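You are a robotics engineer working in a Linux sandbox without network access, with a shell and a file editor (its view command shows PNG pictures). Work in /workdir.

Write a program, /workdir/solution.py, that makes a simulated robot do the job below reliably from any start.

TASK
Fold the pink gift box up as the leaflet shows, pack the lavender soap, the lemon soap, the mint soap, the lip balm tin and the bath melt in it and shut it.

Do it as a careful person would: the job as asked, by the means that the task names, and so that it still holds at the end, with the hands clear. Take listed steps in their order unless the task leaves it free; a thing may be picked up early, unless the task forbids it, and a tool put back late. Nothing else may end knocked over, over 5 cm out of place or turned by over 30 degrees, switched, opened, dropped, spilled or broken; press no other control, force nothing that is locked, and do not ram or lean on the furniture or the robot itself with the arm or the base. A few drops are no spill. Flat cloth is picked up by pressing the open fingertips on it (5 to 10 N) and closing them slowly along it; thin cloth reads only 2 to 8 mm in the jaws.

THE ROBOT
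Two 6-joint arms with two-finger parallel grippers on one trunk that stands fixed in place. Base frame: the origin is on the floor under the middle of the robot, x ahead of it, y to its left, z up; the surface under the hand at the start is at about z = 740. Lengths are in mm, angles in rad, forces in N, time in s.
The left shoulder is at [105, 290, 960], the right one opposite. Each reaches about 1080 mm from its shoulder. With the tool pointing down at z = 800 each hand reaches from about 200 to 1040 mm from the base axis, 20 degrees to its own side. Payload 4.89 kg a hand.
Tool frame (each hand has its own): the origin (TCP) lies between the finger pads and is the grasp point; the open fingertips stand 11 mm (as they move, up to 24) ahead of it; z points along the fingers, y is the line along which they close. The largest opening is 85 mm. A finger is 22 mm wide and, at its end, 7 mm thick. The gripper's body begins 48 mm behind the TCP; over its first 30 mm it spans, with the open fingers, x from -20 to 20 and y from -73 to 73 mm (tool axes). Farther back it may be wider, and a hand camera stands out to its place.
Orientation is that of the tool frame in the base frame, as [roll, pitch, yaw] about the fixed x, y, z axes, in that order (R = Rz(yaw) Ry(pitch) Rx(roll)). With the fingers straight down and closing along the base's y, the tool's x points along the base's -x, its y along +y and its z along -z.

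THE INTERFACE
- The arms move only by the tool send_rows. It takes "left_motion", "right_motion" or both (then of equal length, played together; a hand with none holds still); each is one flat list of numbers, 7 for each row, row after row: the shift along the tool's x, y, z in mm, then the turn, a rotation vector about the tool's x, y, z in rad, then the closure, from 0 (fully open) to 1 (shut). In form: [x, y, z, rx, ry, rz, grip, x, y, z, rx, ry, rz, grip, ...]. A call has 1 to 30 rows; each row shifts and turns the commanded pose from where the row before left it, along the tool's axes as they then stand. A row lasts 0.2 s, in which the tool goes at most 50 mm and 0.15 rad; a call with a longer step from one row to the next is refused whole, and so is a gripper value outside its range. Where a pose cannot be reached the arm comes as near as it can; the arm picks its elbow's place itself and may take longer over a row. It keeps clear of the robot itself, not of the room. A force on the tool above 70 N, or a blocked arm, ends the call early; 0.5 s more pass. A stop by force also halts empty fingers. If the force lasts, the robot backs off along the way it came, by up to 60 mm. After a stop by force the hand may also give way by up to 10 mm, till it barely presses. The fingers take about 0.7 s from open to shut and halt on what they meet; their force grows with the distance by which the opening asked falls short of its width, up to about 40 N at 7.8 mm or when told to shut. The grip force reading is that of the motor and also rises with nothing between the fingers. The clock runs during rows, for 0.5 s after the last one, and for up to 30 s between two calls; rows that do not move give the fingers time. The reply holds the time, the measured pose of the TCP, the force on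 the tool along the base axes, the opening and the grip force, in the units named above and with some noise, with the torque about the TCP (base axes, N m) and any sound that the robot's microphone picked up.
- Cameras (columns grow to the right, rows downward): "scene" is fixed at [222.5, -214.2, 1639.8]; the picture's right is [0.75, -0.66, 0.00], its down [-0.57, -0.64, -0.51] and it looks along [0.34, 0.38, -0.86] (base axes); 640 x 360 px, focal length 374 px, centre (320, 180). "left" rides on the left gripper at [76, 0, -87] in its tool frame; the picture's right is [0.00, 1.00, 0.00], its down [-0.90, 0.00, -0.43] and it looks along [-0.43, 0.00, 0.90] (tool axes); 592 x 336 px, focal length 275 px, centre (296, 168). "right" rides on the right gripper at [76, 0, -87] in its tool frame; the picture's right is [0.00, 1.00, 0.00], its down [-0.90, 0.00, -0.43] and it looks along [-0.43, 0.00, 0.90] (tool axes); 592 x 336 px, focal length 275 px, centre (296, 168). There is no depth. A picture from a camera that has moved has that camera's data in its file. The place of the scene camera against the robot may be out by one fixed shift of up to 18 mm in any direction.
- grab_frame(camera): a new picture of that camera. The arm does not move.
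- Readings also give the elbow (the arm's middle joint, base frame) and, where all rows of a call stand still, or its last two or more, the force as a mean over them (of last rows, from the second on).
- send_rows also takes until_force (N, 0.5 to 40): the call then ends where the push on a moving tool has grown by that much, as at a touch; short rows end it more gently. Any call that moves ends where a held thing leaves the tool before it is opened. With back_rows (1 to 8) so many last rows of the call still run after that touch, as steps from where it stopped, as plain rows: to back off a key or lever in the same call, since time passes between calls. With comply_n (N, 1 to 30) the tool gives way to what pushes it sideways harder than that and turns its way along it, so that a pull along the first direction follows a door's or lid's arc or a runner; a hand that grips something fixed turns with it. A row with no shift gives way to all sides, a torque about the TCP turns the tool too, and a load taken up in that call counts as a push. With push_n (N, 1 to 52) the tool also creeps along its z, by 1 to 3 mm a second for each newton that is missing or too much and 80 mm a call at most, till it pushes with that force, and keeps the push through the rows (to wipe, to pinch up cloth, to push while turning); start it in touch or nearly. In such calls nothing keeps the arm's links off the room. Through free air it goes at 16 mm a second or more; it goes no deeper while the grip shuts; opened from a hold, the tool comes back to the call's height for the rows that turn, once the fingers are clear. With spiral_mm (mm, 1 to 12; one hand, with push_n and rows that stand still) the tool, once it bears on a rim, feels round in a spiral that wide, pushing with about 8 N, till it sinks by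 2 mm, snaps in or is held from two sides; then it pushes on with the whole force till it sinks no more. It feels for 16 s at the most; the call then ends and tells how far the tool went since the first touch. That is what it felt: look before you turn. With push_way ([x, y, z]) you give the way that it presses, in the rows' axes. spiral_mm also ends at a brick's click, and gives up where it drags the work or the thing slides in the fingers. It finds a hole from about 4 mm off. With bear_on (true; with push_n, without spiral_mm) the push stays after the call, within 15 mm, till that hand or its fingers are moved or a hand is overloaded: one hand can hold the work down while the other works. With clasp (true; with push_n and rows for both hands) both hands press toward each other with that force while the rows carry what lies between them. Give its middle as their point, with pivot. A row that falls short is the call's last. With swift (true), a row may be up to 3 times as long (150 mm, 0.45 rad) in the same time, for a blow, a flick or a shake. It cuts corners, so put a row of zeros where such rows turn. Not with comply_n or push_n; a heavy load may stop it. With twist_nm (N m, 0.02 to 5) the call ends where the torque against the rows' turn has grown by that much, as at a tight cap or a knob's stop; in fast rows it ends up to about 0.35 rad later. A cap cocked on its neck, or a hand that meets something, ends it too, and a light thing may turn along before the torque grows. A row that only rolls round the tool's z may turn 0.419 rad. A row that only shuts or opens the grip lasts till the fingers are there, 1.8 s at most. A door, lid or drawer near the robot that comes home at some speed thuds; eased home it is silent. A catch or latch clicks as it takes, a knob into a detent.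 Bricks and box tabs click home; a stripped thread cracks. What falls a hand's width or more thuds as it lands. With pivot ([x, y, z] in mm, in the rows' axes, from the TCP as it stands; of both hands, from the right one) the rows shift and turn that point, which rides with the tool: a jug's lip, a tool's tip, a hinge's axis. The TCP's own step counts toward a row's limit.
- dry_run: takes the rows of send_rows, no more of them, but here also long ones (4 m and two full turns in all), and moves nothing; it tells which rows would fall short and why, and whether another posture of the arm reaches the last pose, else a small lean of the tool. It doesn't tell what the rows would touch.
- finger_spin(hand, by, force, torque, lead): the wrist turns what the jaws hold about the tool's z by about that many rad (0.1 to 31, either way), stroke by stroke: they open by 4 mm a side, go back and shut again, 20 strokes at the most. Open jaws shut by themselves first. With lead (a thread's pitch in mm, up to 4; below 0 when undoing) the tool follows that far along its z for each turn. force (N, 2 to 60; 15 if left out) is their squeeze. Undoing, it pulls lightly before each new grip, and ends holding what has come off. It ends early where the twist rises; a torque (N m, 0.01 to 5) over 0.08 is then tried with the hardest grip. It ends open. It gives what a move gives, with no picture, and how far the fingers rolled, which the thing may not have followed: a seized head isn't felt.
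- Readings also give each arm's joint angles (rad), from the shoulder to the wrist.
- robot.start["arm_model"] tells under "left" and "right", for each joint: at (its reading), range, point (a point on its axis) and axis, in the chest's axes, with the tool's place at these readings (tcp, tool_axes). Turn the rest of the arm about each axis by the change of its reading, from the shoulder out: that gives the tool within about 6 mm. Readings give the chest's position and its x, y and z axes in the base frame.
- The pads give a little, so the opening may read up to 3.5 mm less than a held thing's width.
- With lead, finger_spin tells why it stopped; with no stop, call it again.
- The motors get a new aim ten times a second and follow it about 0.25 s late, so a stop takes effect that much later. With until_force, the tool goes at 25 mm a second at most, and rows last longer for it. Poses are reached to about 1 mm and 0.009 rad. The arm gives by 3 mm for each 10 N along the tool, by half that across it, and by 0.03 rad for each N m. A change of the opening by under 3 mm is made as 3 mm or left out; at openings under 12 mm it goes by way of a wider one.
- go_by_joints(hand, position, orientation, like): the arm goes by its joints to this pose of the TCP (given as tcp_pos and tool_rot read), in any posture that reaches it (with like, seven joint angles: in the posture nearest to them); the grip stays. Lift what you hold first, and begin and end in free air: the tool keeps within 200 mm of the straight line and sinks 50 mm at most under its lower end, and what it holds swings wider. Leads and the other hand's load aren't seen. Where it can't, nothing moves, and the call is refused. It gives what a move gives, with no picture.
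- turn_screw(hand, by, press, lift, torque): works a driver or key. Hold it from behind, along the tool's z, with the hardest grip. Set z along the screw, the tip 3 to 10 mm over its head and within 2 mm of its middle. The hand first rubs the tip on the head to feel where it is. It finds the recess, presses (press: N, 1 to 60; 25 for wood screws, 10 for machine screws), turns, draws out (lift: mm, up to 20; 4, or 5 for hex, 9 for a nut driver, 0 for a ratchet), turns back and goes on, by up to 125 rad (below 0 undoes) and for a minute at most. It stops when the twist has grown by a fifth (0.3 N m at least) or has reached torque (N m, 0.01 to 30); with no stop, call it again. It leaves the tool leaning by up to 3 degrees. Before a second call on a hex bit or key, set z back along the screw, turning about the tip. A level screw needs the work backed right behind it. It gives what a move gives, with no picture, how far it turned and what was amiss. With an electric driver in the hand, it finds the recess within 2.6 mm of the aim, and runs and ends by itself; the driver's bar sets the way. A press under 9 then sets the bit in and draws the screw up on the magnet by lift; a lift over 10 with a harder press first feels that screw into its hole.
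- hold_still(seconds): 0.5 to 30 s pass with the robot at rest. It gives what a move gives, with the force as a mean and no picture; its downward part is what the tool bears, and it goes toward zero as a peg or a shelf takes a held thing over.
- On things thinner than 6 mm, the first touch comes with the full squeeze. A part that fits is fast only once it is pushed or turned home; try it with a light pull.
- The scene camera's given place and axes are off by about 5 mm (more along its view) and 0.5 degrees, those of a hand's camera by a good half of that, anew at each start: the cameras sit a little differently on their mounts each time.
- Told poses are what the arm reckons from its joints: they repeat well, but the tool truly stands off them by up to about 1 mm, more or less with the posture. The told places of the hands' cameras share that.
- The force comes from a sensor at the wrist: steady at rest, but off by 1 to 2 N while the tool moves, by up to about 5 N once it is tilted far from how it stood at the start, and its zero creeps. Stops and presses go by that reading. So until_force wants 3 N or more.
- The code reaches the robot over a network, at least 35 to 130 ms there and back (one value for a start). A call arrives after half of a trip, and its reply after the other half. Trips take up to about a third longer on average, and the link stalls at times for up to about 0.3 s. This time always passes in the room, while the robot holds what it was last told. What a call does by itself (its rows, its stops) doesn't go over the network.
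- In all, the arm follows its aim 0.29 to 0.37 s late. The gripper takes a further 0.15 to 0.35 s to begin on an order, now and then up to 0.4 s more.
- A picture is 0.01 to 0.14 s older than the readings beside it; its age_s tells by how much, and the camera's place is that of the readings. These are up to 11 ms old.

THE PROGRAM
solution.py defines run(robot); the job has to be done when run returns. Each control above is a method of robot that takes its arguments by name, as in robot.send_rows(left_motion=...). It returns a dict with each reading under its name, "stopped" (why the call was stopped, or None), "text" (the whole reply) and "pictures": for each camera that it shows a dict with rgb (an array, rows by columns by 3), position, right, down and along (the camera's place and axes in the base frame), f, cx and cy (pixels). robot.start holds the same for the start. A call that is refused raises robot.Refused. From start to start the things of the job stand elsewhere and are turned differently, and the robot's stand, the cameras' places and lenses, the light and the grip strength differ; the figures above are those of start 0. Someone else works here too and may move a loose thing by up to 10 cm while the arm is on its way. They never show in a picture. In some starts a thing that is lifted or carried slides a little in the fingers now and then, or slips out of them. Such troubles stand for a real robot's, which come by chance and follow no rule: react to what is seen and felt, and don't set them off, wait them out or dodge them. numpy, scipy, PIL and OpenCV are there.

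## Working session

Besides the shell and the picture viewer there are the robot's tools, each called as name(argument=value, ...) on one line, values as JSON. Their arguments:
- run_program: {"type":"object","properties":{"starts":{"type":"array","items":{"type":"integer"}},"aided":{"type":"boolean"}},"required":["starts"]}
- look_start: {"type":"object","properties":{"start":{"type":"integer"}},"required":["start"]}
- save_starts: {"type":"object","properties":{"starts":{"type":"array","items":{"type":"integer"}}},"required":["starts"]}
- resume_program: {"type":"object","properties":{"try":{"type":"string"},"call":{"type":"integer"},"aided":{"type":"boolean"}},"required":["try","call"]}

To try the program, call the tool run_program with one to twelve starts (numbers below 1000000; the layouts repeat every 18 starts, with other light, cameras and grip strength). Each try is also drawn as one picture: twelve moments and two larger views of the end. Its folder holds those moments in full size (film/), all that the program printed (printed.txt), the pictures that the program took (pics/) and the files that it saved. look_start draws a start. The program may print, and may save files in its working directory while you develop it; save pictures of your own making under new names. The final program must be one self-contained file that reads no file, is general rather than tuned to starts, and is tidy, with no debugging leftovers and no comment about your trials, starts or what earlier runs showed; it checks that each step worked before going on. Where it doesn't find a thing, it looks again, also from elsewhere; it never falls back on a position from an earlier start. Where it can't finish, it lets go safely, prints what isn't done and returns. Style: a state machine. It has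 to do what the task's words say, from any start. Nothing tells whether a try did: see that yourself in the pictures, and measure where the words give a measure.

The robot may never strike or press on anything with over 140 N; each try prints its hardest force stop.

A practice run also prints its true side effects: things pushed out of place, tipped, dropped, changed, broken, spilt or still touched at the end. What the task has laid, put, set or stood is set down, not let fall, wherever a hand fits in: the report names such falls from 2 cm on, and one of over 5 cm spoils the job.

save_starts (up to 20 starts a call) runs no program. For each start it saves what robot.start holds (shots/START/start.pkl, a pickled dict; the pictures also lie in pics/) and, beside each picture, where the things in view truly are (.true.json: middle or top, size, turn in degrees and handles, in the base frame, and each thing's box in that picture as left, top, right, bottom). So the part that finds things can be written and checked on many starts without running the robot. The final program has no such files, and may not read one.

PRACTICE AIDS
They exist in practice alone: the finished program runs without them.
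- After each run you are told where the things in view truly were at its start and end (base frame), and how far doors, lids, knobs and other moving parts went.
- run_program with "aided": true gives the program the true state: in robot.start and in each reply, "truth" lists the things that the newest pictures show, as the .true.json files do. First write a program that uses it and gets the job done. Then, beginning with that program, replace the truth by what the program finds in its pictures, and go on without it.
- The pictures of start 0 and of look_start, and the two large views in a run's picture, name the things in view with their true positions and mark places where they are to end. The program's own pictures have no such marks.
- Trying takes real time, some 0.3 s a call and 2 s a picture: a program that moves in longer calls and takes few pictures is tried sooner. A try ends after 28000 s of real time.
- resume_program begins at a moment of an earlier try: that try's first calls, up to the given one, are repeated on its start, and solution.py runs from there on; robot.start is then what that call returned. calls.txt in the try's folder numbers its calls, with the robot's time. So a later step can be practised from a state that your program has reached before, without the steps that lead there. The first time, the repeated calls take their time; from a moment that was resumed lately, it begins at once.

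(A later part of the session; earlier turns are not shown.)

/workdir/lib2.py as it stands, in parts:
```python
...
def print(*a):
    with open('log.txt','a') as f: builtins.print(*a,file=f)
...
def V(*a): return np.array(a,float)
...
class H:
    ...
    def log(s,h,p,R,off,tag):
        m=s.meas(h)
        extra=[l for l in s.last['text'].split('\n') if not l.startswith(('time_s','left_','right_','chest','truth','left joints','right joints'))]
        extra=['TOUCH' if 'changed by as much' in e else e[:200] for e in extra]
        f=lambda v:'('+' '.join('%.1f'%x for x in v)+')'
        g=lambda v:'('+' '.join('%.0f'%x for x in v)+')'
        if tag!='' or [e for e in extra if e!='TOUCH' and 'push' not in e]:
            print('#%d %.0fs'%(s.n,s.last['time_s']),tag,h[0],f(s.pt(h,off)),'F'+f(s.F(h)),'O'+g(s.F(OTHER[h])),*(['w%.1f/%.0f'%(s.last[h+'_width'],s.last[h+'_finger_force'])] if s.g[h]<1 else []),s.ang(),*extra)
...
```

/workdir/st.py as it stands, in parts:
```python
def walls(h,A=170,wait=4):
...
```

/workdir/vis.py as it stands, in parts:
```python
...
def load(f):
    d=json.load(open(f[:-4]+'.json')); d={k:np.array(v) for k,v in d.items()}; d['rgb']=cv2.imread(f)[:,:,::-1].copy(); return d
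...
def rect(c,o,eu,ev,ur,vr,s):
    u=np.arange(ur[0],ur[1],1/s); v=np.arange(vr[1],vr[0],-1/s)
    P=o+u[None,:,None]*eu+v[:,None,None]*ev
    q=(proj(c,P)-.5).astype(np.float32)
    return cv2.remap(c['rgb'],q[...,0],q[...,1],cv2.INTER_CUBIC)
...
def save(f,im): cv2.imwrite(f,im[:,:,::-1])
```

View /workdir/v/a.png

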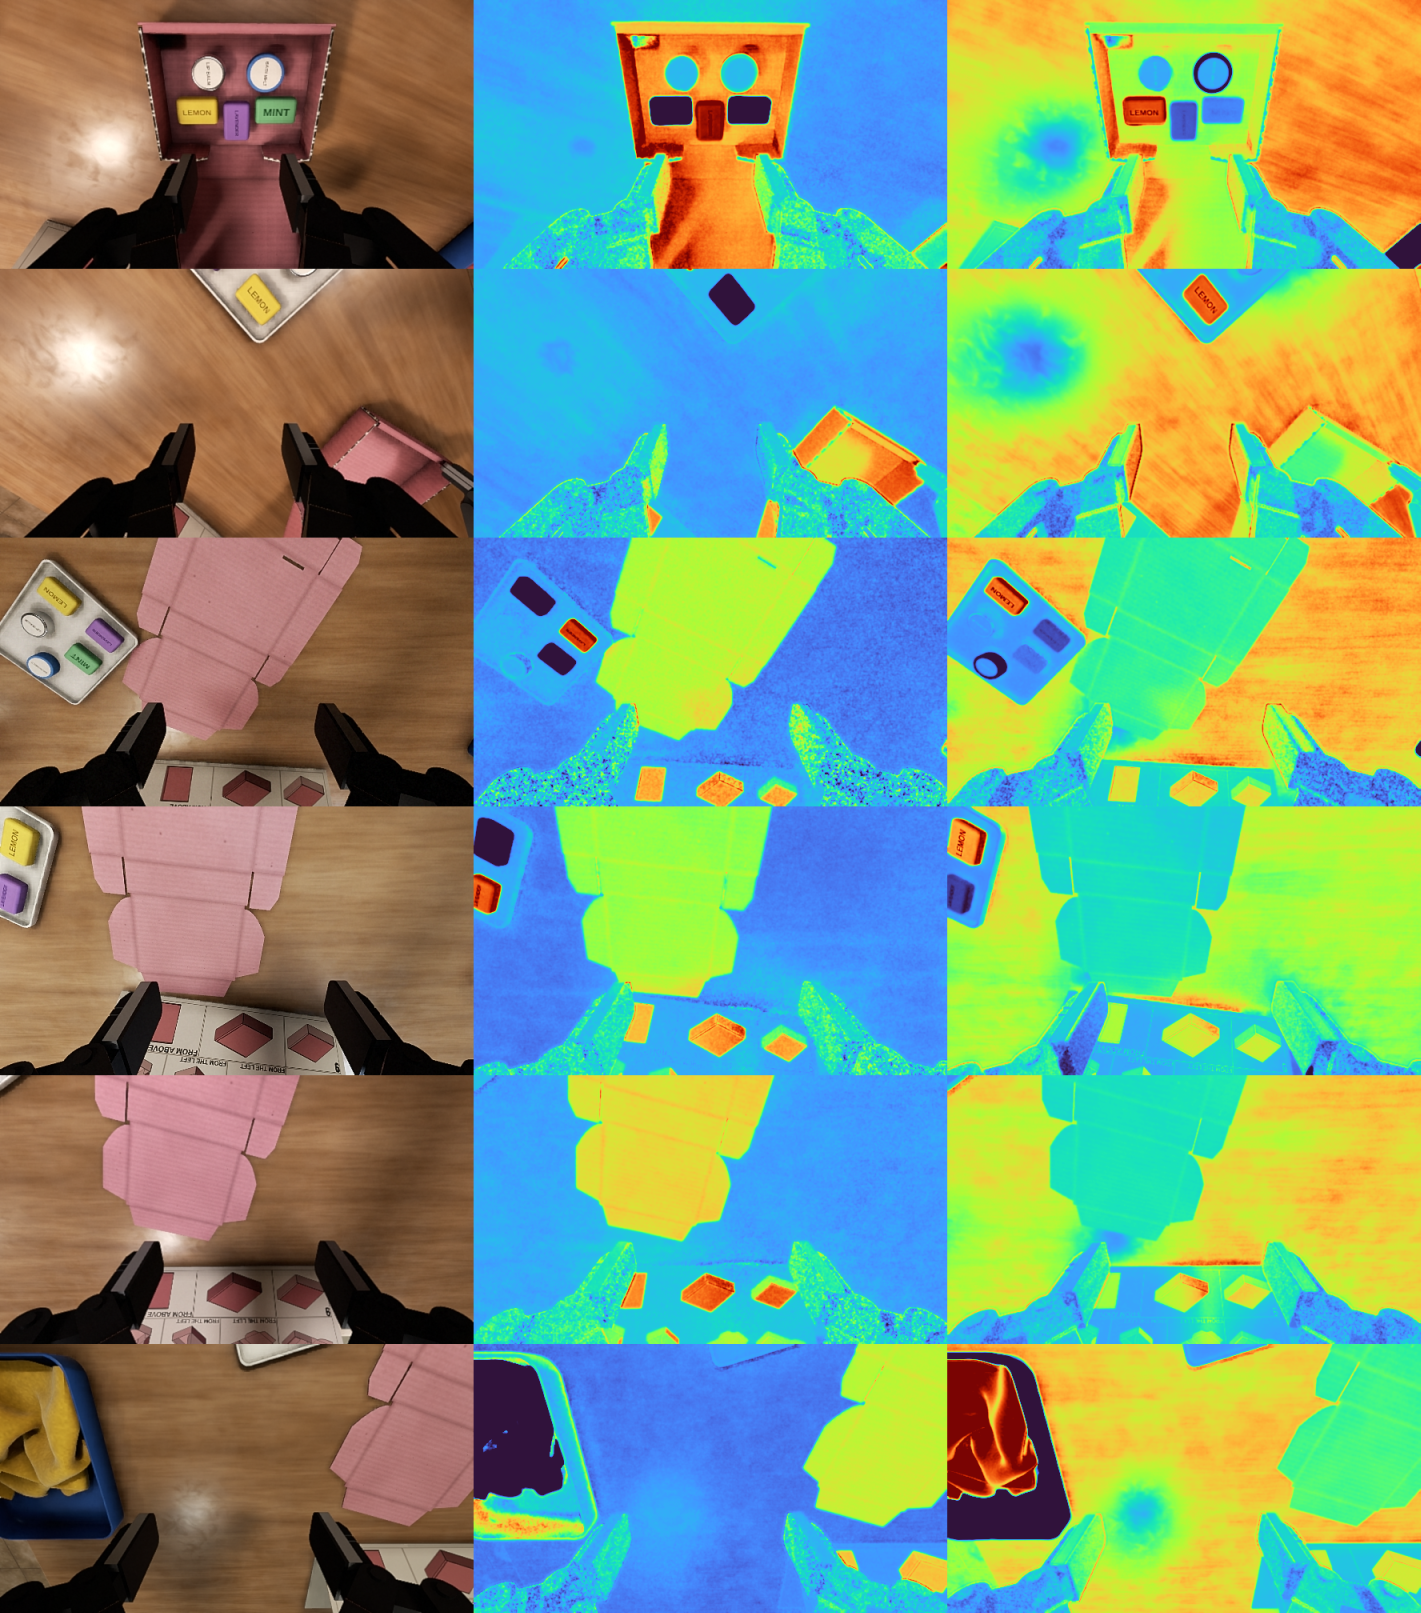

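```bash
cd /workdir; python3 - <<'E'
import json,glob,pickle,numpy as np,cv2
from vis import *
ims=[]
for s in range(18):
    st=pickle.load(open(f'shots/{s}/start.pkl','rb'))
    T={}
    for f in glob.glob(f'shots/{s}/pics/*.true.json'):
        for t in json.load(open(f))['things']: T[t['name']]=t
    print(s,[st['pictures'][c]['f'] for c in ('left','right','scene')],st['pictures']['left']['rgb'].shape,T['pink gift box']['centre'][2],st['chest position'],st['arm_model']['left']['point'][0],end=' | ')
    for c in ('right','left'):
        tt={t['name']:t for t in json.load(open(f'shots/{s}/pics/000_{c}.true.json'))['things']}
        if 'lip balm tin' in tt:
            cam=load(f'shots/{s}/pics/000_{c}.png'); p=tt['lip balm tin']['centre']
            ims.append(rect(cam,np.array([p[0],p[1],762.]),np.array([1.,0,0]),np.array([0,1.,0]),(-45,45),(-45,45),2.5))
    print()
cam=load('runs/023_start2/pics/167_right.png'); ims.append(rect(cam,np.array([468,132,761.]),np.array([1.,0,0]),np.array([0,1.,0]),(-45,45),(-45,45),2.5))
ims+=[ims[0]*0]*(-len(ims)%7)
save('v/a.png',np.vstack([np.hstack(ims[i:i+7]) for i in range(0,len(ims),7)]))
print(st['text'][:1200]); print({k:type(v) for k,v in st['pictures']['left'].items()})
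E
```

```text
0 [275.4, 275.4, 373.8] (336, 592, 3) 741.0 [0.1, -0.1, 960.0] [60.0, 420.0, 0.0] | 
1 [275.4, 275.4, 494.5] (336, 592, 3) 741.0 [-0.2, 0.2, 960.0] [60.0, 420.0, 0.0] | 
2 [275.4, 275.4, 488.0] (336, 592, 3) 741.0 [0.0, 0.1, 960.0] [60.0, 420.0, 0.0] | 
3 [275.4, 275.4, 494.5] (336, 592, 3) 741.0 [0.2, 0.1, 960.1] [60.0, 420.0, 0.0] | 
4 [275.4, 275.4, 494.5] (336, 592, 3) 741.0 [-0.1, -0.0, 960.1] [60.0, 420.0, 0.0] | 
5 [275.4, 275.4, 417.4] (336, 592, 3) 741.0 [0.0, -0.3, 960.0] [60.0, 420.0, 0.0] | 
6 [275.4, 275.4, 380.0] (336, 592, 3) 741.0 [-0.1, 0.1, 960.0] [60.0, 420.0, 0.0] | 
7 [275.4, 275.4, 442.3] (336, 592, 3) 741.0 [0.1, -0.0, 960.1] [60.0, 420.0, 0.0] | 
8 [275.4, 275.4, 494.5] (336, 592, 3) 741.0 [-0.0, 0.1, 960.0] [60.0, 420.0, 0.0] | 
9 [275.4, 275.4, 494.5] (336, 592, 3) 741.0 [-0.0, 0.1, 960.0] [60.0, 420.0, 0.0] | 
10 [275.4, 275.4, 442.5] (336, 592, 3) 741.0 [-0.0, 0.0, 960.0] [60.0, 420.0, 0.0] | 
11 [275.4, 275.4, 427.0] (336, 592, 3) 741.0 [-0.0, 0.1, 960.1] [60.0, 420.0, 0.0] | 
12 [275.4, 275.4, 494.5] (336, 592, 3) 741.0 [-0.0, 0.2, 960.0] [60.0, 420.0, 0.0] | 
13 [275.4, 275.4, 494.5] (336, 592, 3) 741.0 [-0.1, -0.1, 959.8] [60.0, 420.0, 0.0] | 
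14 [275.4, 275.4, 338.0] (336, 592, 3) 741.0 [-0.2, -0.2, 960.0] [60.0, 420.0, 0.0] | 
15 [275.4, 275.4, 442.3] (336, 592, 3) 741.0 [0.0, -0.2, 959.9] [60.0, 420.0, 0.0] | 
16 [275.4, 275.4, 427.6] (336, 592, 3) 741.0 [-0.2, 0.0, 960.1] [60.0, 420.0, 0.0] | 
17 [275.4, 275.4, 481.7] (336, 592, 3) 741.0 [-0.0, 0.0, 960.1] [60.0, 420.0, 0.0] | 
time_s: 0.0
left_tcp_pos: [529.1, 185.6, 1005.4]
left_tool_rot: [3.142, 0.0, -3.142]
left_ft_force: [0.0, 0.0, 0.0]
left_wrist_torque: [0.0, 0.0, 0.0]
left_width: 85.1
left_finger_force: 0.0
left_joint angles: [0.206, 0.093, 0.0, 1.833, 1.925, 1.571, 0.204]
left_elbow: [96.9, 405.1, 1383.1]
right_tcp_pos: [607.9, -280.4, 1044.0]
right_tool_rot: [-3.141, 0.0, 3.141]
right_ft_force: [0.0, 0.0, 0.0]
right_wrist_torque: [0.0, 0.0, 0.0]
right_width: 85.1
right_finger_force: 0.0
right_joint angles: [0.01, 0.162, 0.0, 1.649, 1.812, 1.571, 0.01]
right_elbow: [127.8, -411.9, 1378.9]
chest position: [-0.0, 0.0, 960.1]
chest axes: [[1.0, -0.0004, 0.0], [0.0004, 1.0, 0.0], [0.0, 0.0, 1.0]]
{'position': <class 'numpy.ndarray'>, 'right': <class 'numpy.ndarray'>, 'down': <class 'numpy.ndarray'>, 'along': <class 'numpy.ndarray'>, 'f': <class 'float'>, 'cx': <class 'float'>, 'cy': <class 'float'>, 'age_s': <class 'float'>, 'rgb': <class 'numpy.ndarray'>}
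```

View /workdir/v/a.png

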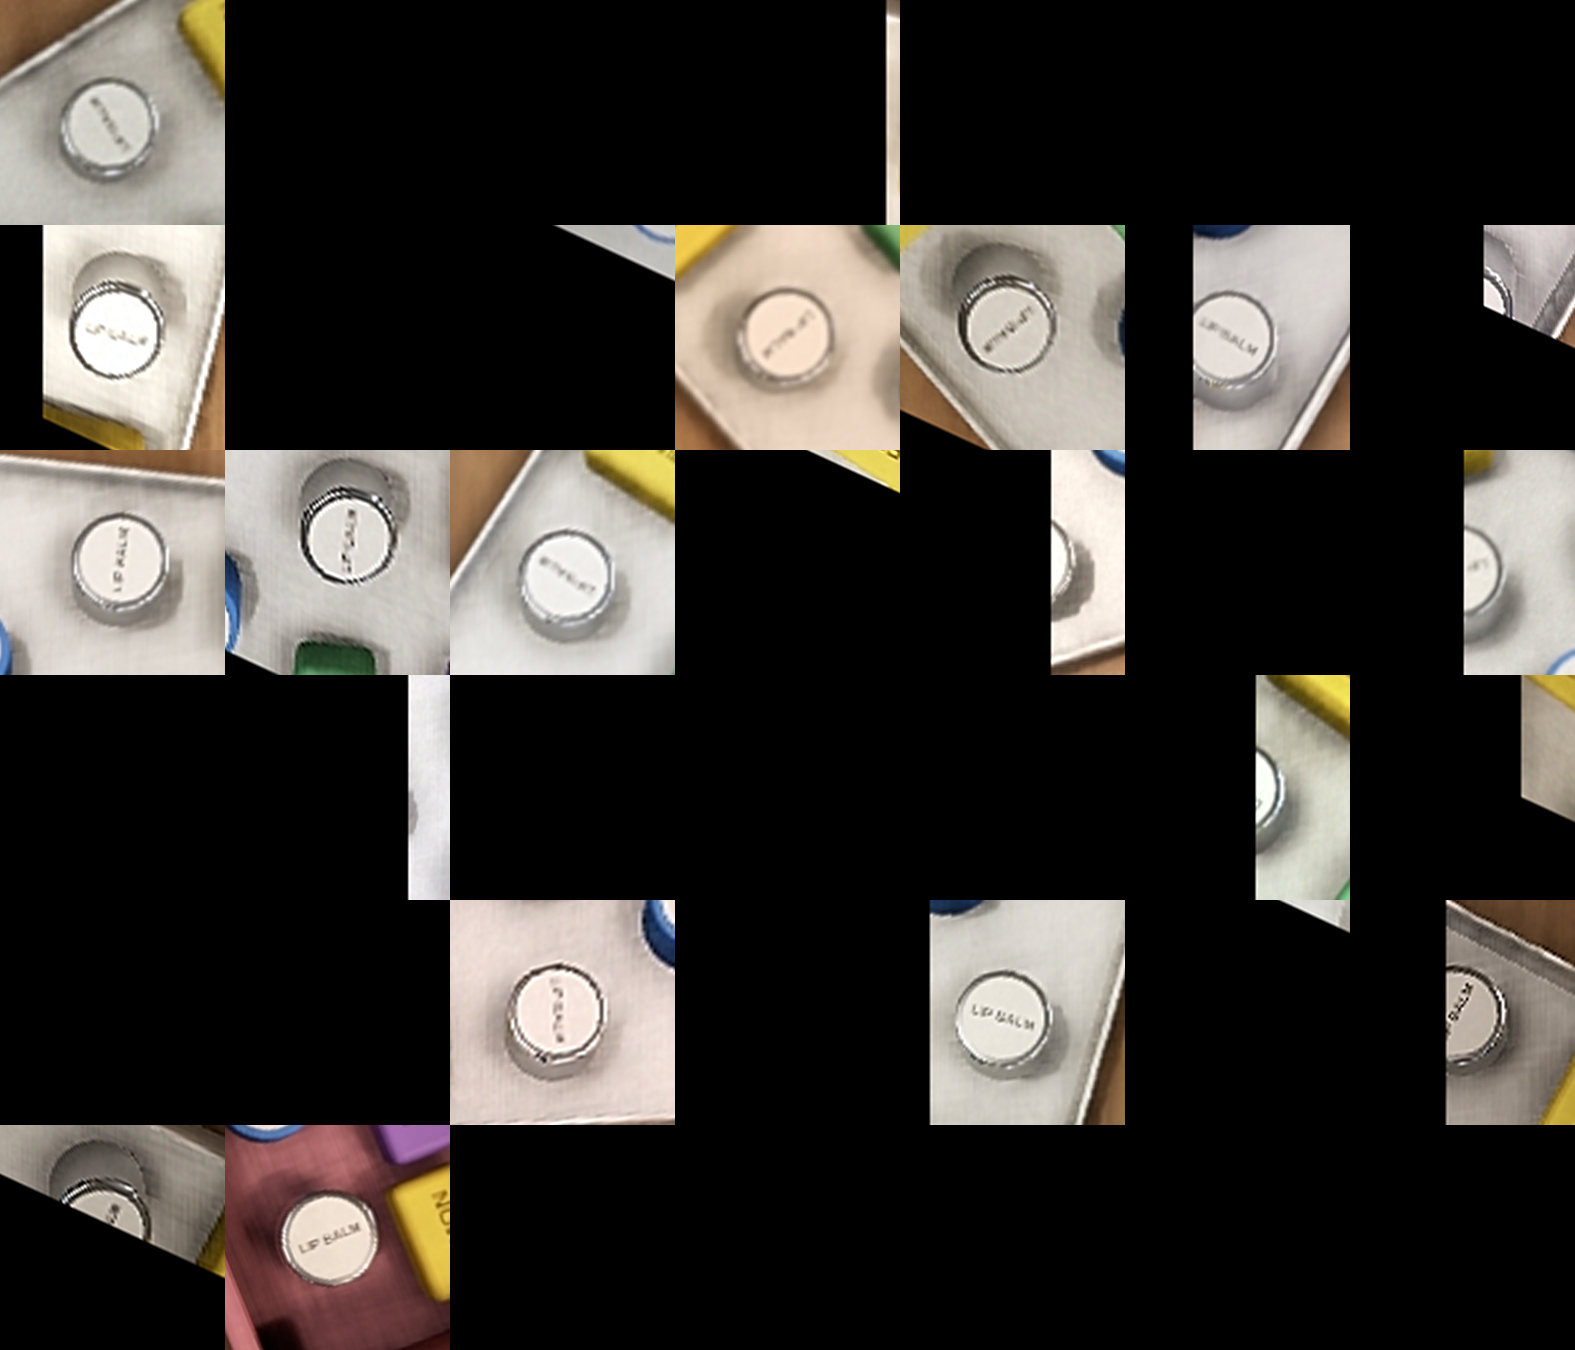

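```bash
mkdir -p /workdir/src; cd /workdir/src; cat > a_model.py <<'E'
"""Fold the pink gift box as its leaflet shows, pack five things in it and shut it.

Lengths are in mm and angles in degrees; heights count from the table top.  The box's own
frame has its origin under the middle of the base, u to its right and v toward its lid.
"""
import re
from collections import Counter, namedtuple
from enum import Enum

import cv2
import numpy as np
from scipy.spatial.transform import Rotation

TABLE_Z = 740.0
HANDS = ('left', 'right')
OTHER = {'left': 'right', 'right': 'left'}
SIGN = {'left': -1, 'right': 1, 'front': -1, 'back': 1}


class Setback(Exception):
    """A step did not work out."""


def require(condition, what_is_wrong):
    if not condition:
        raise Setback(what_is_wrong)


# ---------------------------------------------------------------- geometry

def vec(*values):
    return np.array(values, float)


UP = vec(0, 0, 1)


def sin(angle):
    return np.sin(np.radians(angle))


def cos(angle):
    return np.cos(np.radians(angle))


def heading(angle):
    """The level unit vector at this angle."""
    return vec(cos(angle), sin(angle), 0)


def rotation(axis, angle):
    return Rotation.from_rotvec(np.radians(angle) * np.asarray(axis, float)).as_matrix()


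class Frame:
    """A frame that lies on the table."""

    def __init__(self, x=0.0, y=0.0, yaw=0.0):
        self.origin, self.yaw, self.axes = vec(x, y, 0), yaw, rotation(UP, yaw)

    def outward(self, points):
        return self.origin + np.asarray(points, float) @ self.axes.T

    def inward(self, points):
        return (np.asarray(points, float) - self.origin) @ self.axes


# ---------------------------------------------------------------- the box and its contents

CARD = 3.0
HALF_WIDTH, HALF_DEPTH, WALL = 91.5, 76.5, 48.2
EAR_CREASE, WING_CREASE, FLAP_CREASE = 73.2, 87.0, 267.4
WALL_TOP, LID_LENGTH, WING_DEPTH, FLAP_DEPTH = 6.7, 142.9, 39.0, 39.6

# A panel runs from its crease in the direction `way`; its outline starts and ends at the crease.
Panel = namedtuple('Panel', 'parent crease way outline cut')


def mirrored(*half):
    return list(half) + [(-u, v) for u, v in reversed(half)]


def blank_panels():
    """The panels of the flat blank, each after the one that it hangs on."""
    panels = {
        'front wall': Panel('base', (0, -76.5), 270, mirrored((90, -75), (90, -124.7)), False),
        'wall top': Panel('front wall', (0, -124.7), 270, mirrored((88, -123.2), (88, -131.4)), False),
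        'inner wall': Panel('wall top', (0, -131.4), 270, mirrored(
            (85, -129.9), (83, -177), (65, -177), (64, -180), (33, -180), (32, -177)), True),
        'back wall': Panel('base', (0, 76.5), 90, mirrored((88, 75), (88, 124.5)), False),
        'lid': Panel('back wall', (0, 124.5), 90, mirrored((87, 123), (87, 267.4)), False),
        'flap': Panel('lid', (0, 267.4), 90, mirrored((80, 265.9), (80, 285), (68, 307)), True),
    }
    side = (90, -73.2), (139.7, -73.2), (139.7, 73.2), (90, 73.2)
    ear = (94, 71.7), (94, 131), (128, 131), (138, 112), (138, 71.7)
    wing = (85.5, 130), (95, 131.5), (103, 137), (113, 147), (121, 160), (126, 173), (126, 245), (85.5, 260)
    for hand in HANDS:
        s, way = SIGN[hand], 90 - 90 * SIGN[hand]
        panels[f'{hand} side'] = Panel('base', (s * HALF_WIDTH, 0), way, [(s * u, v) for u, v in side], True)
        panels[f'{hand} wing'] = Panel('lid', (s * WING_CREASE, 0), way, [(s * u, v) for u, v in wing], True)
        for end in ('front', 'back'):
            t = SIGN[end]
            panels[f'{hand} {end} ear'] = Panel(
                f'{hand} side', (0, t * EAR_CREASE), 90 * t, [(s * u, t * v) for u, v in ear], True)
    return {'base': Panel(None, (0, HALF_DEPTH), 270, mirrored((91.5, 76.5), (91.5, -76.5)), False), **panels}


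PANELS = blank_panels()

# `place` is in the box's frame and `spin` is the heading of the hand there; the places leave
# room for the fingers between the things and for the wings and the flap along the walls.
Thing = namedtuple('Thing', 'name width length place spin')
THINGS = (
    Thing('lavender soap', 34, 52, (0, 36), 270),
    Thing('lemon soap', 34, 52, (49, 21), 360),
    Thing('mint soap', 34, 52, (-49, 21), 360),
    Thing('lip balm tin', 40, 40, (33, -26), 270),
    Thing('bath melt', 44, 44, (-33, -26), 270),
)
THING_FOOT, THING_TOP = 4.0, 22.0


def fold_up(shape):
    """The box's faces and upturned cut edges in its own frame, as (corners, normal, is_face).

    `shape` holds each panel's angle, and 'tipped': 1 where the box rests on its lid, else 0.
    """
    placed, parts = {None: (np.eye(3), np.zeros(3))}, []
    for name, panel in PANELS.items():
        angle = shape[name] if panel.parent else shape['tipped'] * shape['back wall']
        crease = vec(*panel.crease, CARD / 2)
        turn = rotation(heading(panel.way - 90), angle)
        axes, shift = placed[panel.parent]
        axes, shift = placed[name] = axes @ turn, shift + axes @ (crease - turn @ crease)
        corners = np.array([(u, v, CARD / 2) for u, v in panel.outline]) @ axes.T + shift
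        half = axes[:, 2] * CARD / 2
        parts += [(corners + half, half, True), (corners - half, -half, True)]
        if panel.cut and abs(axes[2, 2]) < 0.8:
            for a, b in zip(corners, corners[1:]):
                out = np.cross(b - a, axes[:, 2]) / np.linalg.norm(b - a)
                out *= np.sign(out @ (a - corners.mean(0)))
                if out[2] > 0.5:
                    parts.append((np.array([a + half, b + half, b - half, a - half]), out, False))
    return sorted(parts, key=lambda part: part[0][:, 2].mean())


E
cat > b_sight.py <<'E'
# ---------------------------------------------------------------- seeing

MAP_ORIGIN, MAP_CELL, MAP_SHAPE = vec(150, -600), 3.0, (300, 500)


def blur(image, sigma):
    return cv2.GaussianBlur(image, (0, 0), sigma)


def grow(mask, radius):
    disc = cv2.getStructuringElement(cv2.MORPH_ELLIPSE, (2 * radius + 1, 2 * radius + 1))
    return cv2.dilate(mask.astype(np.uint8), disc) > 0


def gradient(image):
    """The change from one cell to the next, along rows and along columns."""
    return cv2.Sobel(image, cv2.CV_32F, 0, 1) / 8, cv2.Sobel(image, cv2.CV_32F, 1, 0) / 8


class View:
    """A picture from a hand's camera, with the colour measures that the finders use."""

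    def __init__(self, hand, picture):
        self.hand = hand
        self.origin = np.array(picture['position'], float) - TABLE_Z * UP
        self.axes = np.array([picture[axis] for axis in ('right', 'down', 'along')], float)
        self.focus, self.centre = picture['f'], vec(picture['cx'], picture['cy'])
        rgb = blur(np.asarray(picture['rgb'])[..., :3].astype(np.float32), 0.7)
        red, green, blue = np.log(rgb + 8).transpose(2, 0, 1)
        value = rgb.max(2)
        self.known = (~grow(value < 0.24 * np.percentile(value, 70), 2)).astype(np.float32)
        self.light, self.warmth = green, red - blue
        magenta = red + blue - 2 * green
        plain = magenta[(self.known > 0) & (magenta > -0.35) & (magenta < 0.2)]
        self.magenta = magenta - (np.median(plain) if plain.size else 0)
        self.pink = np.clip((self.magenta - 0.1) / 0.36, 0, 1)


class Sight:
    """Finds the box and the things.  `state` holds the box's pose and shape, and for each camera
    how it sits on its mount: a shift along and a turn about its three axes."""

    POSE = ('x', 'y', 'yaw')
    MOUNTS = tuple((hand, index) for hand in HANDS for index in range(6))

    def __init__(self):
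        self.state = dict.fromkeys((*self.POSE, *PANELS, 'tipped', *self.MOUNTS), 0.0)

    def frame(self):
        return Frame(*(self.state[key] for key in self.POSE))

    def camera(self, view, state=None):
        mount = vec(*((state or self.state)[view.hand, index] for index in range(6)))
        return view.origin + mount[:3] @ view.axes, rotation(mount[3:], 1) @ view.axes

    def project(self, view, points, state=None):
        origin, axes = self.camera(view, state)
        seen = (points - origin) @ axes.T
        return view.centre - 0.5 + view.focus * seen[..., :2] / np.maximum(seen[..., 2:], 20)

    def from_above(self, view, image, height, origin=MAP_ORIGIN, cell=MAP_CELL, shape=MAP_SHAPE):
        """`image` laid on a level plane, rows running along x and columns along y."""
        x, y = np.indices(shape) * cell + origin[:, None, None]
        pixels = self.project(view, np.dstack([x, y, np.full(shape, height)])).astype(np.float32)
        return cv2.remap(image, pixels[..., 0], pixels[..., 1], cv2.INTER_LINEAR)

    # The box: its model is drawn as a camera would see it and matched with the pink pixels.

    def draw(self, view, state, parts, fine=3):
        frame = Frame(*(state[key] for key in self.POSE))
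        eye = frame.inward(self.camera(view, state)[0])
        parts = [part for part in parts if (eye - part[0][0]) @ part[1] > 0]
        pixels = self.project(view, frame.outward(np.vstack([part[0] for part in parts])), state)
        pixels = np.round(((pixels + 0.5) * fine - 0.5) * 16).astype(np.int32)
        canvas = np.zeros(np.array(view.pink.shape) * fine, np.uint8)
        for polygon, part in zip(np.split(pixels, np.cumsum([len(part[0]) for part in parts])), parts):
            cv2.fillPoly(canvas, [polygon], 255 * part[2], shift=4)
        return cv2.resize(canvas, view.pink.shape[::-1], interpolation=cv2.INTER_AREA) / np.float32(255)

    def misfit(self, views, state, sigma):
        parts, thin = fold_up(state), max(1, int(sigma))
        return np.concatenate([
            blur((self.draw(view, state, parts) - view.pink) * view.known, sigma)[::thin, ::thin].ravel()
            for view in views]) * thin * sigma ** 0.5

    def refine(self, views, keys, sigmas):
        """Gauss-Newton steps on these parts of the state, one for each blur."""
        def scale(key):
            if key in self.MOUNTS:
                return (1.0, 3.0) if key[1] < 3 else (0.15, 0.3)
            return {'x': (1, 100), 'y': (1, 100), 'yaw': (0.3, 30)}.get(key, (1.0, 8.0))

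        steps, spreads = np.array([scale(key) for key in keys], float).T
        start = vec(*(self.state[key] for key in keys))
        for sigma in sigmas:
            now = vec(*(self.state[key] for key in keys))
            misfit = self.misfit(views, self.state, sigma)
            slopes = np.array([
                (self.misfit(views, {**self.state, key: self.state[key] + step}, sigma) - misfit) / step
                for key, step in zip(keys, steps * max(0.5, sigma / 3))], np.float32)
            now -= np.linalg.solve(slopes @ slopes.T + np.diag(spreads ** -2),
                                   slopes @ misfit + (now - start) / spreads ** 2)
            self.state.update(zip(keys, now))

    def choose(self, views, shapes):
        """Take on that one of these partial shapes which fits best."""
        costs = [np.square(self.misfit(views, {**self.state, **shape}, 1.5)).sum() for shape in shapes]
        self.state.update(shapes[int(np.argmin(costs))])

    def agreement(self, views):
        """How well the model's outline lies on the pink one: 1 at best, 0 by chance."""
        parts, right, count = [part for part in fold_up(self.state) if part[2]], 0, 0
        for view in views:
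            inside = self.draw(view, self.state, parts) > 0.5
            band = grow(inside, 6) & grow(~inside, 6) & (view.known > 0)
            right += (inside == (view.pink > 0.5))[band].sum()
            count += band.sum()
        return 2 * right / count - 1 if count > 1500 else 0.0

    def search(self, views):
        """Look for the box's ground plan all over the table."""
        faces = [part[0] for part in fold_up(self.state) if part[2]]
        seen = sum(self.from_above(view, (view.pink - 0.5) * view.known, CARD) for view in views)
        seen = cv2.copyMakeBorder(np.clip(seen, -0.5, 0.5), *[115] * 4, cv2.BORDER_CONSTANT)
        best = -np.inf
        for yaw in range(-225, 135, 4):
            plan = np.zeros((231, 231), np.uint8)
            for face in faces:
                cells = (face @ rotation(UP, yaw).T)[:, 1::-1] / MAP_CELL + 115
                cv2.fillPoly(plan, [np.round(cells).astype(np.int32)], 1)
            scores = cv2.matchTemplate(seen, 2 * plan.astype(np.float32) - grow(plan, 8), cv2.TM_CCORR)
            if scores.max() > best:
                best = scores.max()
                x, y = MAP_ORIGIN + MAP_CELL * np.array(np.unravel_index(scores.argmax(), scores.shape))
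                self.state.update(x=x, y=y, yaw=yaw)

    def track(self, views, choices=()):
        """Fit the box's pose, and its shape among each of `choices`.  True where it fits."""
        loose = [key for key in PANELS if any(key in shapes[0] for shapes in choices)]
        self.refine(views, self.POSE, (8, 5, 3, 2))
        for shapes in choices:
            self.choose(views, shapes)
        self.refine(views, (*self.POSE, *loose), (3, 2, 1, 1))
        return self.agreement(views) > 0.6

    def calibrate(self, views):
        """Fit the cameras' mounts to views of the box from several sides."""
        self.refine(views, self.POSE + self.MOUNTS, (5, 3, 2, 1, 1, 1))
        return self.agreement(views) > 0.7

    def room(self, views):
        """A map of the distance from anything that stands on the table, the box left aside."""
        edges = np.zeros(MAP_SHAPE, bool)
        for view in views:
            box = grow(self.draw(view, self.state, fold_up(self.state)) > 0.5, 5)
            clear = ~box & ~grow(view.known == 0, 4)
            sharp = (np.hypot(*gradient(view.warmth)) > 0.055) & clear
            _, labels, stats, _ = cv2.connectedComponentsWithStats(sharp.astype(np.uint8))
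            sharp &= (stats[:, cv2.CC_STAT_AREA] > 60)[labels]
            edges |= self.from_above(view, sharp.astype(np.float32), 8.0) > 0.5
        edges[:int((325 - MAP_ORIGIN[0]) / MAP_CELL)] = False  # the table's own front edge
        return cv2.distanceTransform((~edges).astype(np.uint8), cv2.DIST_L2, 5) * MAP_CELL

    # The things.

    def find(self, view, thing, near, radius):
        """Where the thing lies within `radius` of `near`, as (x, y, yaw), or None."""
        origin, shape = vec(*near[:2]) - radius - 40, (int(2 * radius) + 80,) * 2

        def above(image):
            return self.from_above(view, image, THING_TOP, origin, 1.0, shape)

        if thing.length == thing.width:
            found = self.find_round(thing, above(view.light), above(view.warmth), above(view.known))
            return None if found is None else vec(*(origin + found), 0)
        return self.find_soap(view, thing, above, origin)

    def find_soap(self, view, thing, above, origin):
        magenta, warmth = above(view.magenta), above(view.warmth)
        colour = {'lavender soap': (magenta > 0.35) & (warmth < 0.12),
                  'lemon soap': (magenta < -0.3) & (warmth > 0.65),
                  'mint soap': (magenta < -0.3) & (warmth < 0.65)}[thing.name]
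        colour = cv2.morphologyEx((colour & (above(view.known) > 0.5)).astype(np.uint8), cv2.MORPH_OPEN, np.ones((5, 5)))
        eye = self.camera(view)[0]
        best, found = 0.3, None
        for contour in cv2.findContours(colour, cv2.RETR_EXTERNAL, cv2.CHAIN_APPROX_NONE)[0]:
            blob = contour[:, 0, ::-1] + origin
            if len(blob) < 80:
                continue
            # The blob takes in the side that faces the camera; the top face is what remains
            # when the blob's corners are shifted by as much as the foot seems to be.
            middle = (blob.max(0) + blob.min(0)) / 2
            foot = (eye[:2] - middle) * (THING_TOP - THING_FOOT - 3) / (eye[2] - THING_FOOT)
            yaws = np.arange(0, 180, 1.0)
            along, across = np.array([cos(yaws), sin(yaws)]), np.array([-sin(yaws), cos(yaws)])
            length, width = (np.ptp(blob @ axis, axis=0) - abs(foot @ axis) for axis in (along, across))
            i = int(np.argmin(np.where(length > width, length * width, np.inf)))
            error = abs(length[i] / thing.length - 1) + abs(width[i] / thing.width - 1)
            if error < best:
                axes = np.array([along[:, i], across[:, i]])
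                spans = blob @ axes.T
                best, found = error, vec(*((spans.max(0) + spans.min(0)) / 2 @ axes - foot / 2), yaws[i])
        return found

    @staticmethod
    def find_round(thing, light, warmth, known):
        """The cell in the middle of a white label with a darker rim, blue on the bath melt."""
        x, y = np.indices((51, 51), np.float32) - 25
        radius = np.hypot(x, y) + 1e-6
        label = 0.425 * thing.width

        def ring(at):
            weights = np.exp(-0.5 * (radius - at) ** 2)
            return weights / weights.sum()

        dx, dy = gradient(light)
        weight = (known > 0.99) / (np.hypot(dx, dy) + 0.03).astype(np.float32)
        score = -sum(cv2.filter2D(change * weight, -1, ring(label) * axis / radius) for change, axis in ((dx, x), (dy, y)))
        bluer = cv2.filter2D(warmth, -1, ring(12) - ring(20.5)) > 0.3
        score = score * (bluer == (thing.name == 'bath melt'))
        if score.max() < 0.4:
            return None
        peak = (score > 0.9 * score.max()) & grow(score == score.max(), 3)
        return np.argwhere(peak).mean(0)

    def free_heading(self, view, thing, spot):
        """The heading of the hand at which the fingers find the most room beside a round thing."""
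        light = self.from_above(view, view.light, THING_TOP - 8, spot[:2] - 70, 1.0, (141, 141))
        edges = np.minimum(np.hypot(*gradient(blur(light, 1))), 0.08) ** 2
        x, y = np.indices(edges.shape) - 70

        def crowding(angle):
            along, across = abs(x * cos(angle) + y * sin(angle)), abs(y * cos(angle) - x * sin(angle))
            beside = across - thing.width / 2
            return (edges * np.clip(26 - beside, 0, 8))[(along < 16) & (beside > 5)].sum()

        return min(range(0, 180, 10), key=crowding)


E
cd ..; cat > t1.py <<'E'
import json,pickle,time,sys
exec(open('src/a_model.py').read()+open('src/b_sight.py').read())
ims=[]
for s in range(18):
    st=pickle.load(open(f'shots/{s}/start.pkl','rb'))
    T={}
    for c in ('scene','left','right'):
        for t in json.load(open(f'shots/{s}/pics/000_{c}.true.json'))['things']: T[t['name']]=t
    S=Sight(); V=[View(h,st['pictures'][h]) for h in HANDS]
    t0=time.time(); S.search(V); t1=time.time(); ok=S.track(V); t2=time.time(); a=S.agreement(V)
    b=T['pink gift box']; e=lambda:np.round([S.state['x']-b['centre'][0],S.state['y']-b['centre'][1],S.state['yaw']-b['yaw']],1)
    e0=e(); S.calibrate(V); t3=time.time(); R=S.room(V)
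    o=[]
    for th in THINGS:
        if th.name in T:
            c=T[th.name]['centre']; f=S.find(V[1],th,c,200)
            o.append('-' if f is None else '(%.0f %.0f %.0f)'%(f[0]-c[0],f[1]-c[1],(f[2]-T[th.name]['yaw']+90)%180-90 if th.length!=th.width else 0))
        else: o.append('?')
    print(s,e0,'%.2f'%a,e(),'%.2f'%S.agreement(V),'t %.1f %.1f %.1f'%(t1-t0,t2-t1,t3-t2),*o)
    top=np.maximum(*[S.from_above(v,st['pictures'][v.hand]['rgb'],3.) for v in V]); top[R==0]=(0,255,0)
    ims.append(top[::-1,::-1][:,100:460])
ims+=[ims[0]*0]*2
cv2.imwrite('v/a.png',np.vstack([np.hstack(ims[i:i+5]) for i in range(0,20,5)])[...,::-1])
E
python3 t1.py
```

```text
0 [-2.3 -0.3  0.5] 0.61 [8.7 8.9 0.1] 0.82 t 1.5 0.3 1.1 (12 10 0) (9 11 0) (10 8 0) (8 10 0) (8 8 0)
1 [ 1.3 -0.1  0.4] 0.81 [ 5.9 22.2 -0.2] 0.79 t 1.6 0.3 0.9 - - - - -
2 [-3.3 -2.4  0.2] 0.81 [ 0.5  6.9 -0.2] 0.82 t 1.6 0.3 1.0 ? - ? - ?
3 [ 1.9 -1.3 -0.9] 0.86 [13.1 10.  -1.2] 0.77 t 1.4 0.3 1.1 - - - - -
4 [ 1.2 -2.4  0.1] 0.82 [ 6.3  6.4 -1.1] 0.86 t 1.5 0.3 1.0 - - - - -
5 [-1.3  1.   0.5] 0.75 [1.6 7.5 0.7] 0.79 t 1.5 0.3 0.9 (4 11 1) (4 10 0) (5 11 1) (4 10 0) (7 9 0)
6 [1.1 3.1 0.4] 0.68 [15.1  6.9  0.6] 0.74 t 1.3 0.3 1.0 - - - (-5 -0 0) -
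7 [5.3 5.8 0.3] 0.71 [16.6 13.2 -1.1] 0.83 t 1.3 0.3 1.0 (10 12 0) (11 13 1) (8 13 -1) (8 14 0) -
8 [2.8 2.1 0.3] 0.54 [-1.  22.5 -1.4] 0.71 t 1.6 0.3 1.0 (-1 23 0) (-1 20 1) (-2 23 1) (-2 21 0) (-2 23 0)
9 [-4.3 -1.4  0.6] 0.69 [11.5 14.6 -1.2] 0.75 t 1.5 0.3 1.0 - - - (54 66 0) (8 12 0)
10 [0.7 0.8 0.3] 0.85 [12.1 11.3 -1. ] 0.78 t 1.5 0.2 0.8 (-4 -5 0) - (-4 -5 0) (52 -60 0) (-4 -4 0)
11 [-1.   1.   0.5] 0.71 [ 5.8 10.  -1.1] 0.82 t 1.5 0.3 1.0 (0 7 -1) - (1 7 -1) (64 -35 0) (-0 6 0)
12 [-0.  -3.  -0.3] 0.87 [ 2.8 -2.8 -0. ] 0.86 t 1.3 0.3 1.0 - ? - - -
13 [-3.2 -1.6  0.2] 0.86 [-2.3  1.1 -0. ] 0.87 t 1.3 0.3 1.0 (-1 1 0) (-2 2 0) (-2 1 0) (47 50 0) (33 138 0)
14 [ 2.9 -2.9 -0.8] 0.69 [ 1.5  7.5 -0.8] 0.81 t 1.5 0.3 1.1 - - - - -
15 [ 0.8  2.7 -0.6] 0.77 [-0.6 10.4 -1.7] 0.79 t 1.5 0.3 1.0 (-0 14 -1) (-1 14 -1) (0 13 -1) (-0 14 0) (1 12 0)
16 [-0.3  0.3 -0.2] 0.74 [-2.1 15.6 -0.7] 0.80 t 1.4 0.3 1.0 - - - (-4 12 0) (-3 12 0)
17 [-3.8  7.1  1. ] 0.69 [-1.3 16.  -0.4] 0.82 t 1.5 0.3 0.9 (-2 -2 1) (-2 -2 0) - (53 -81 0) -
```

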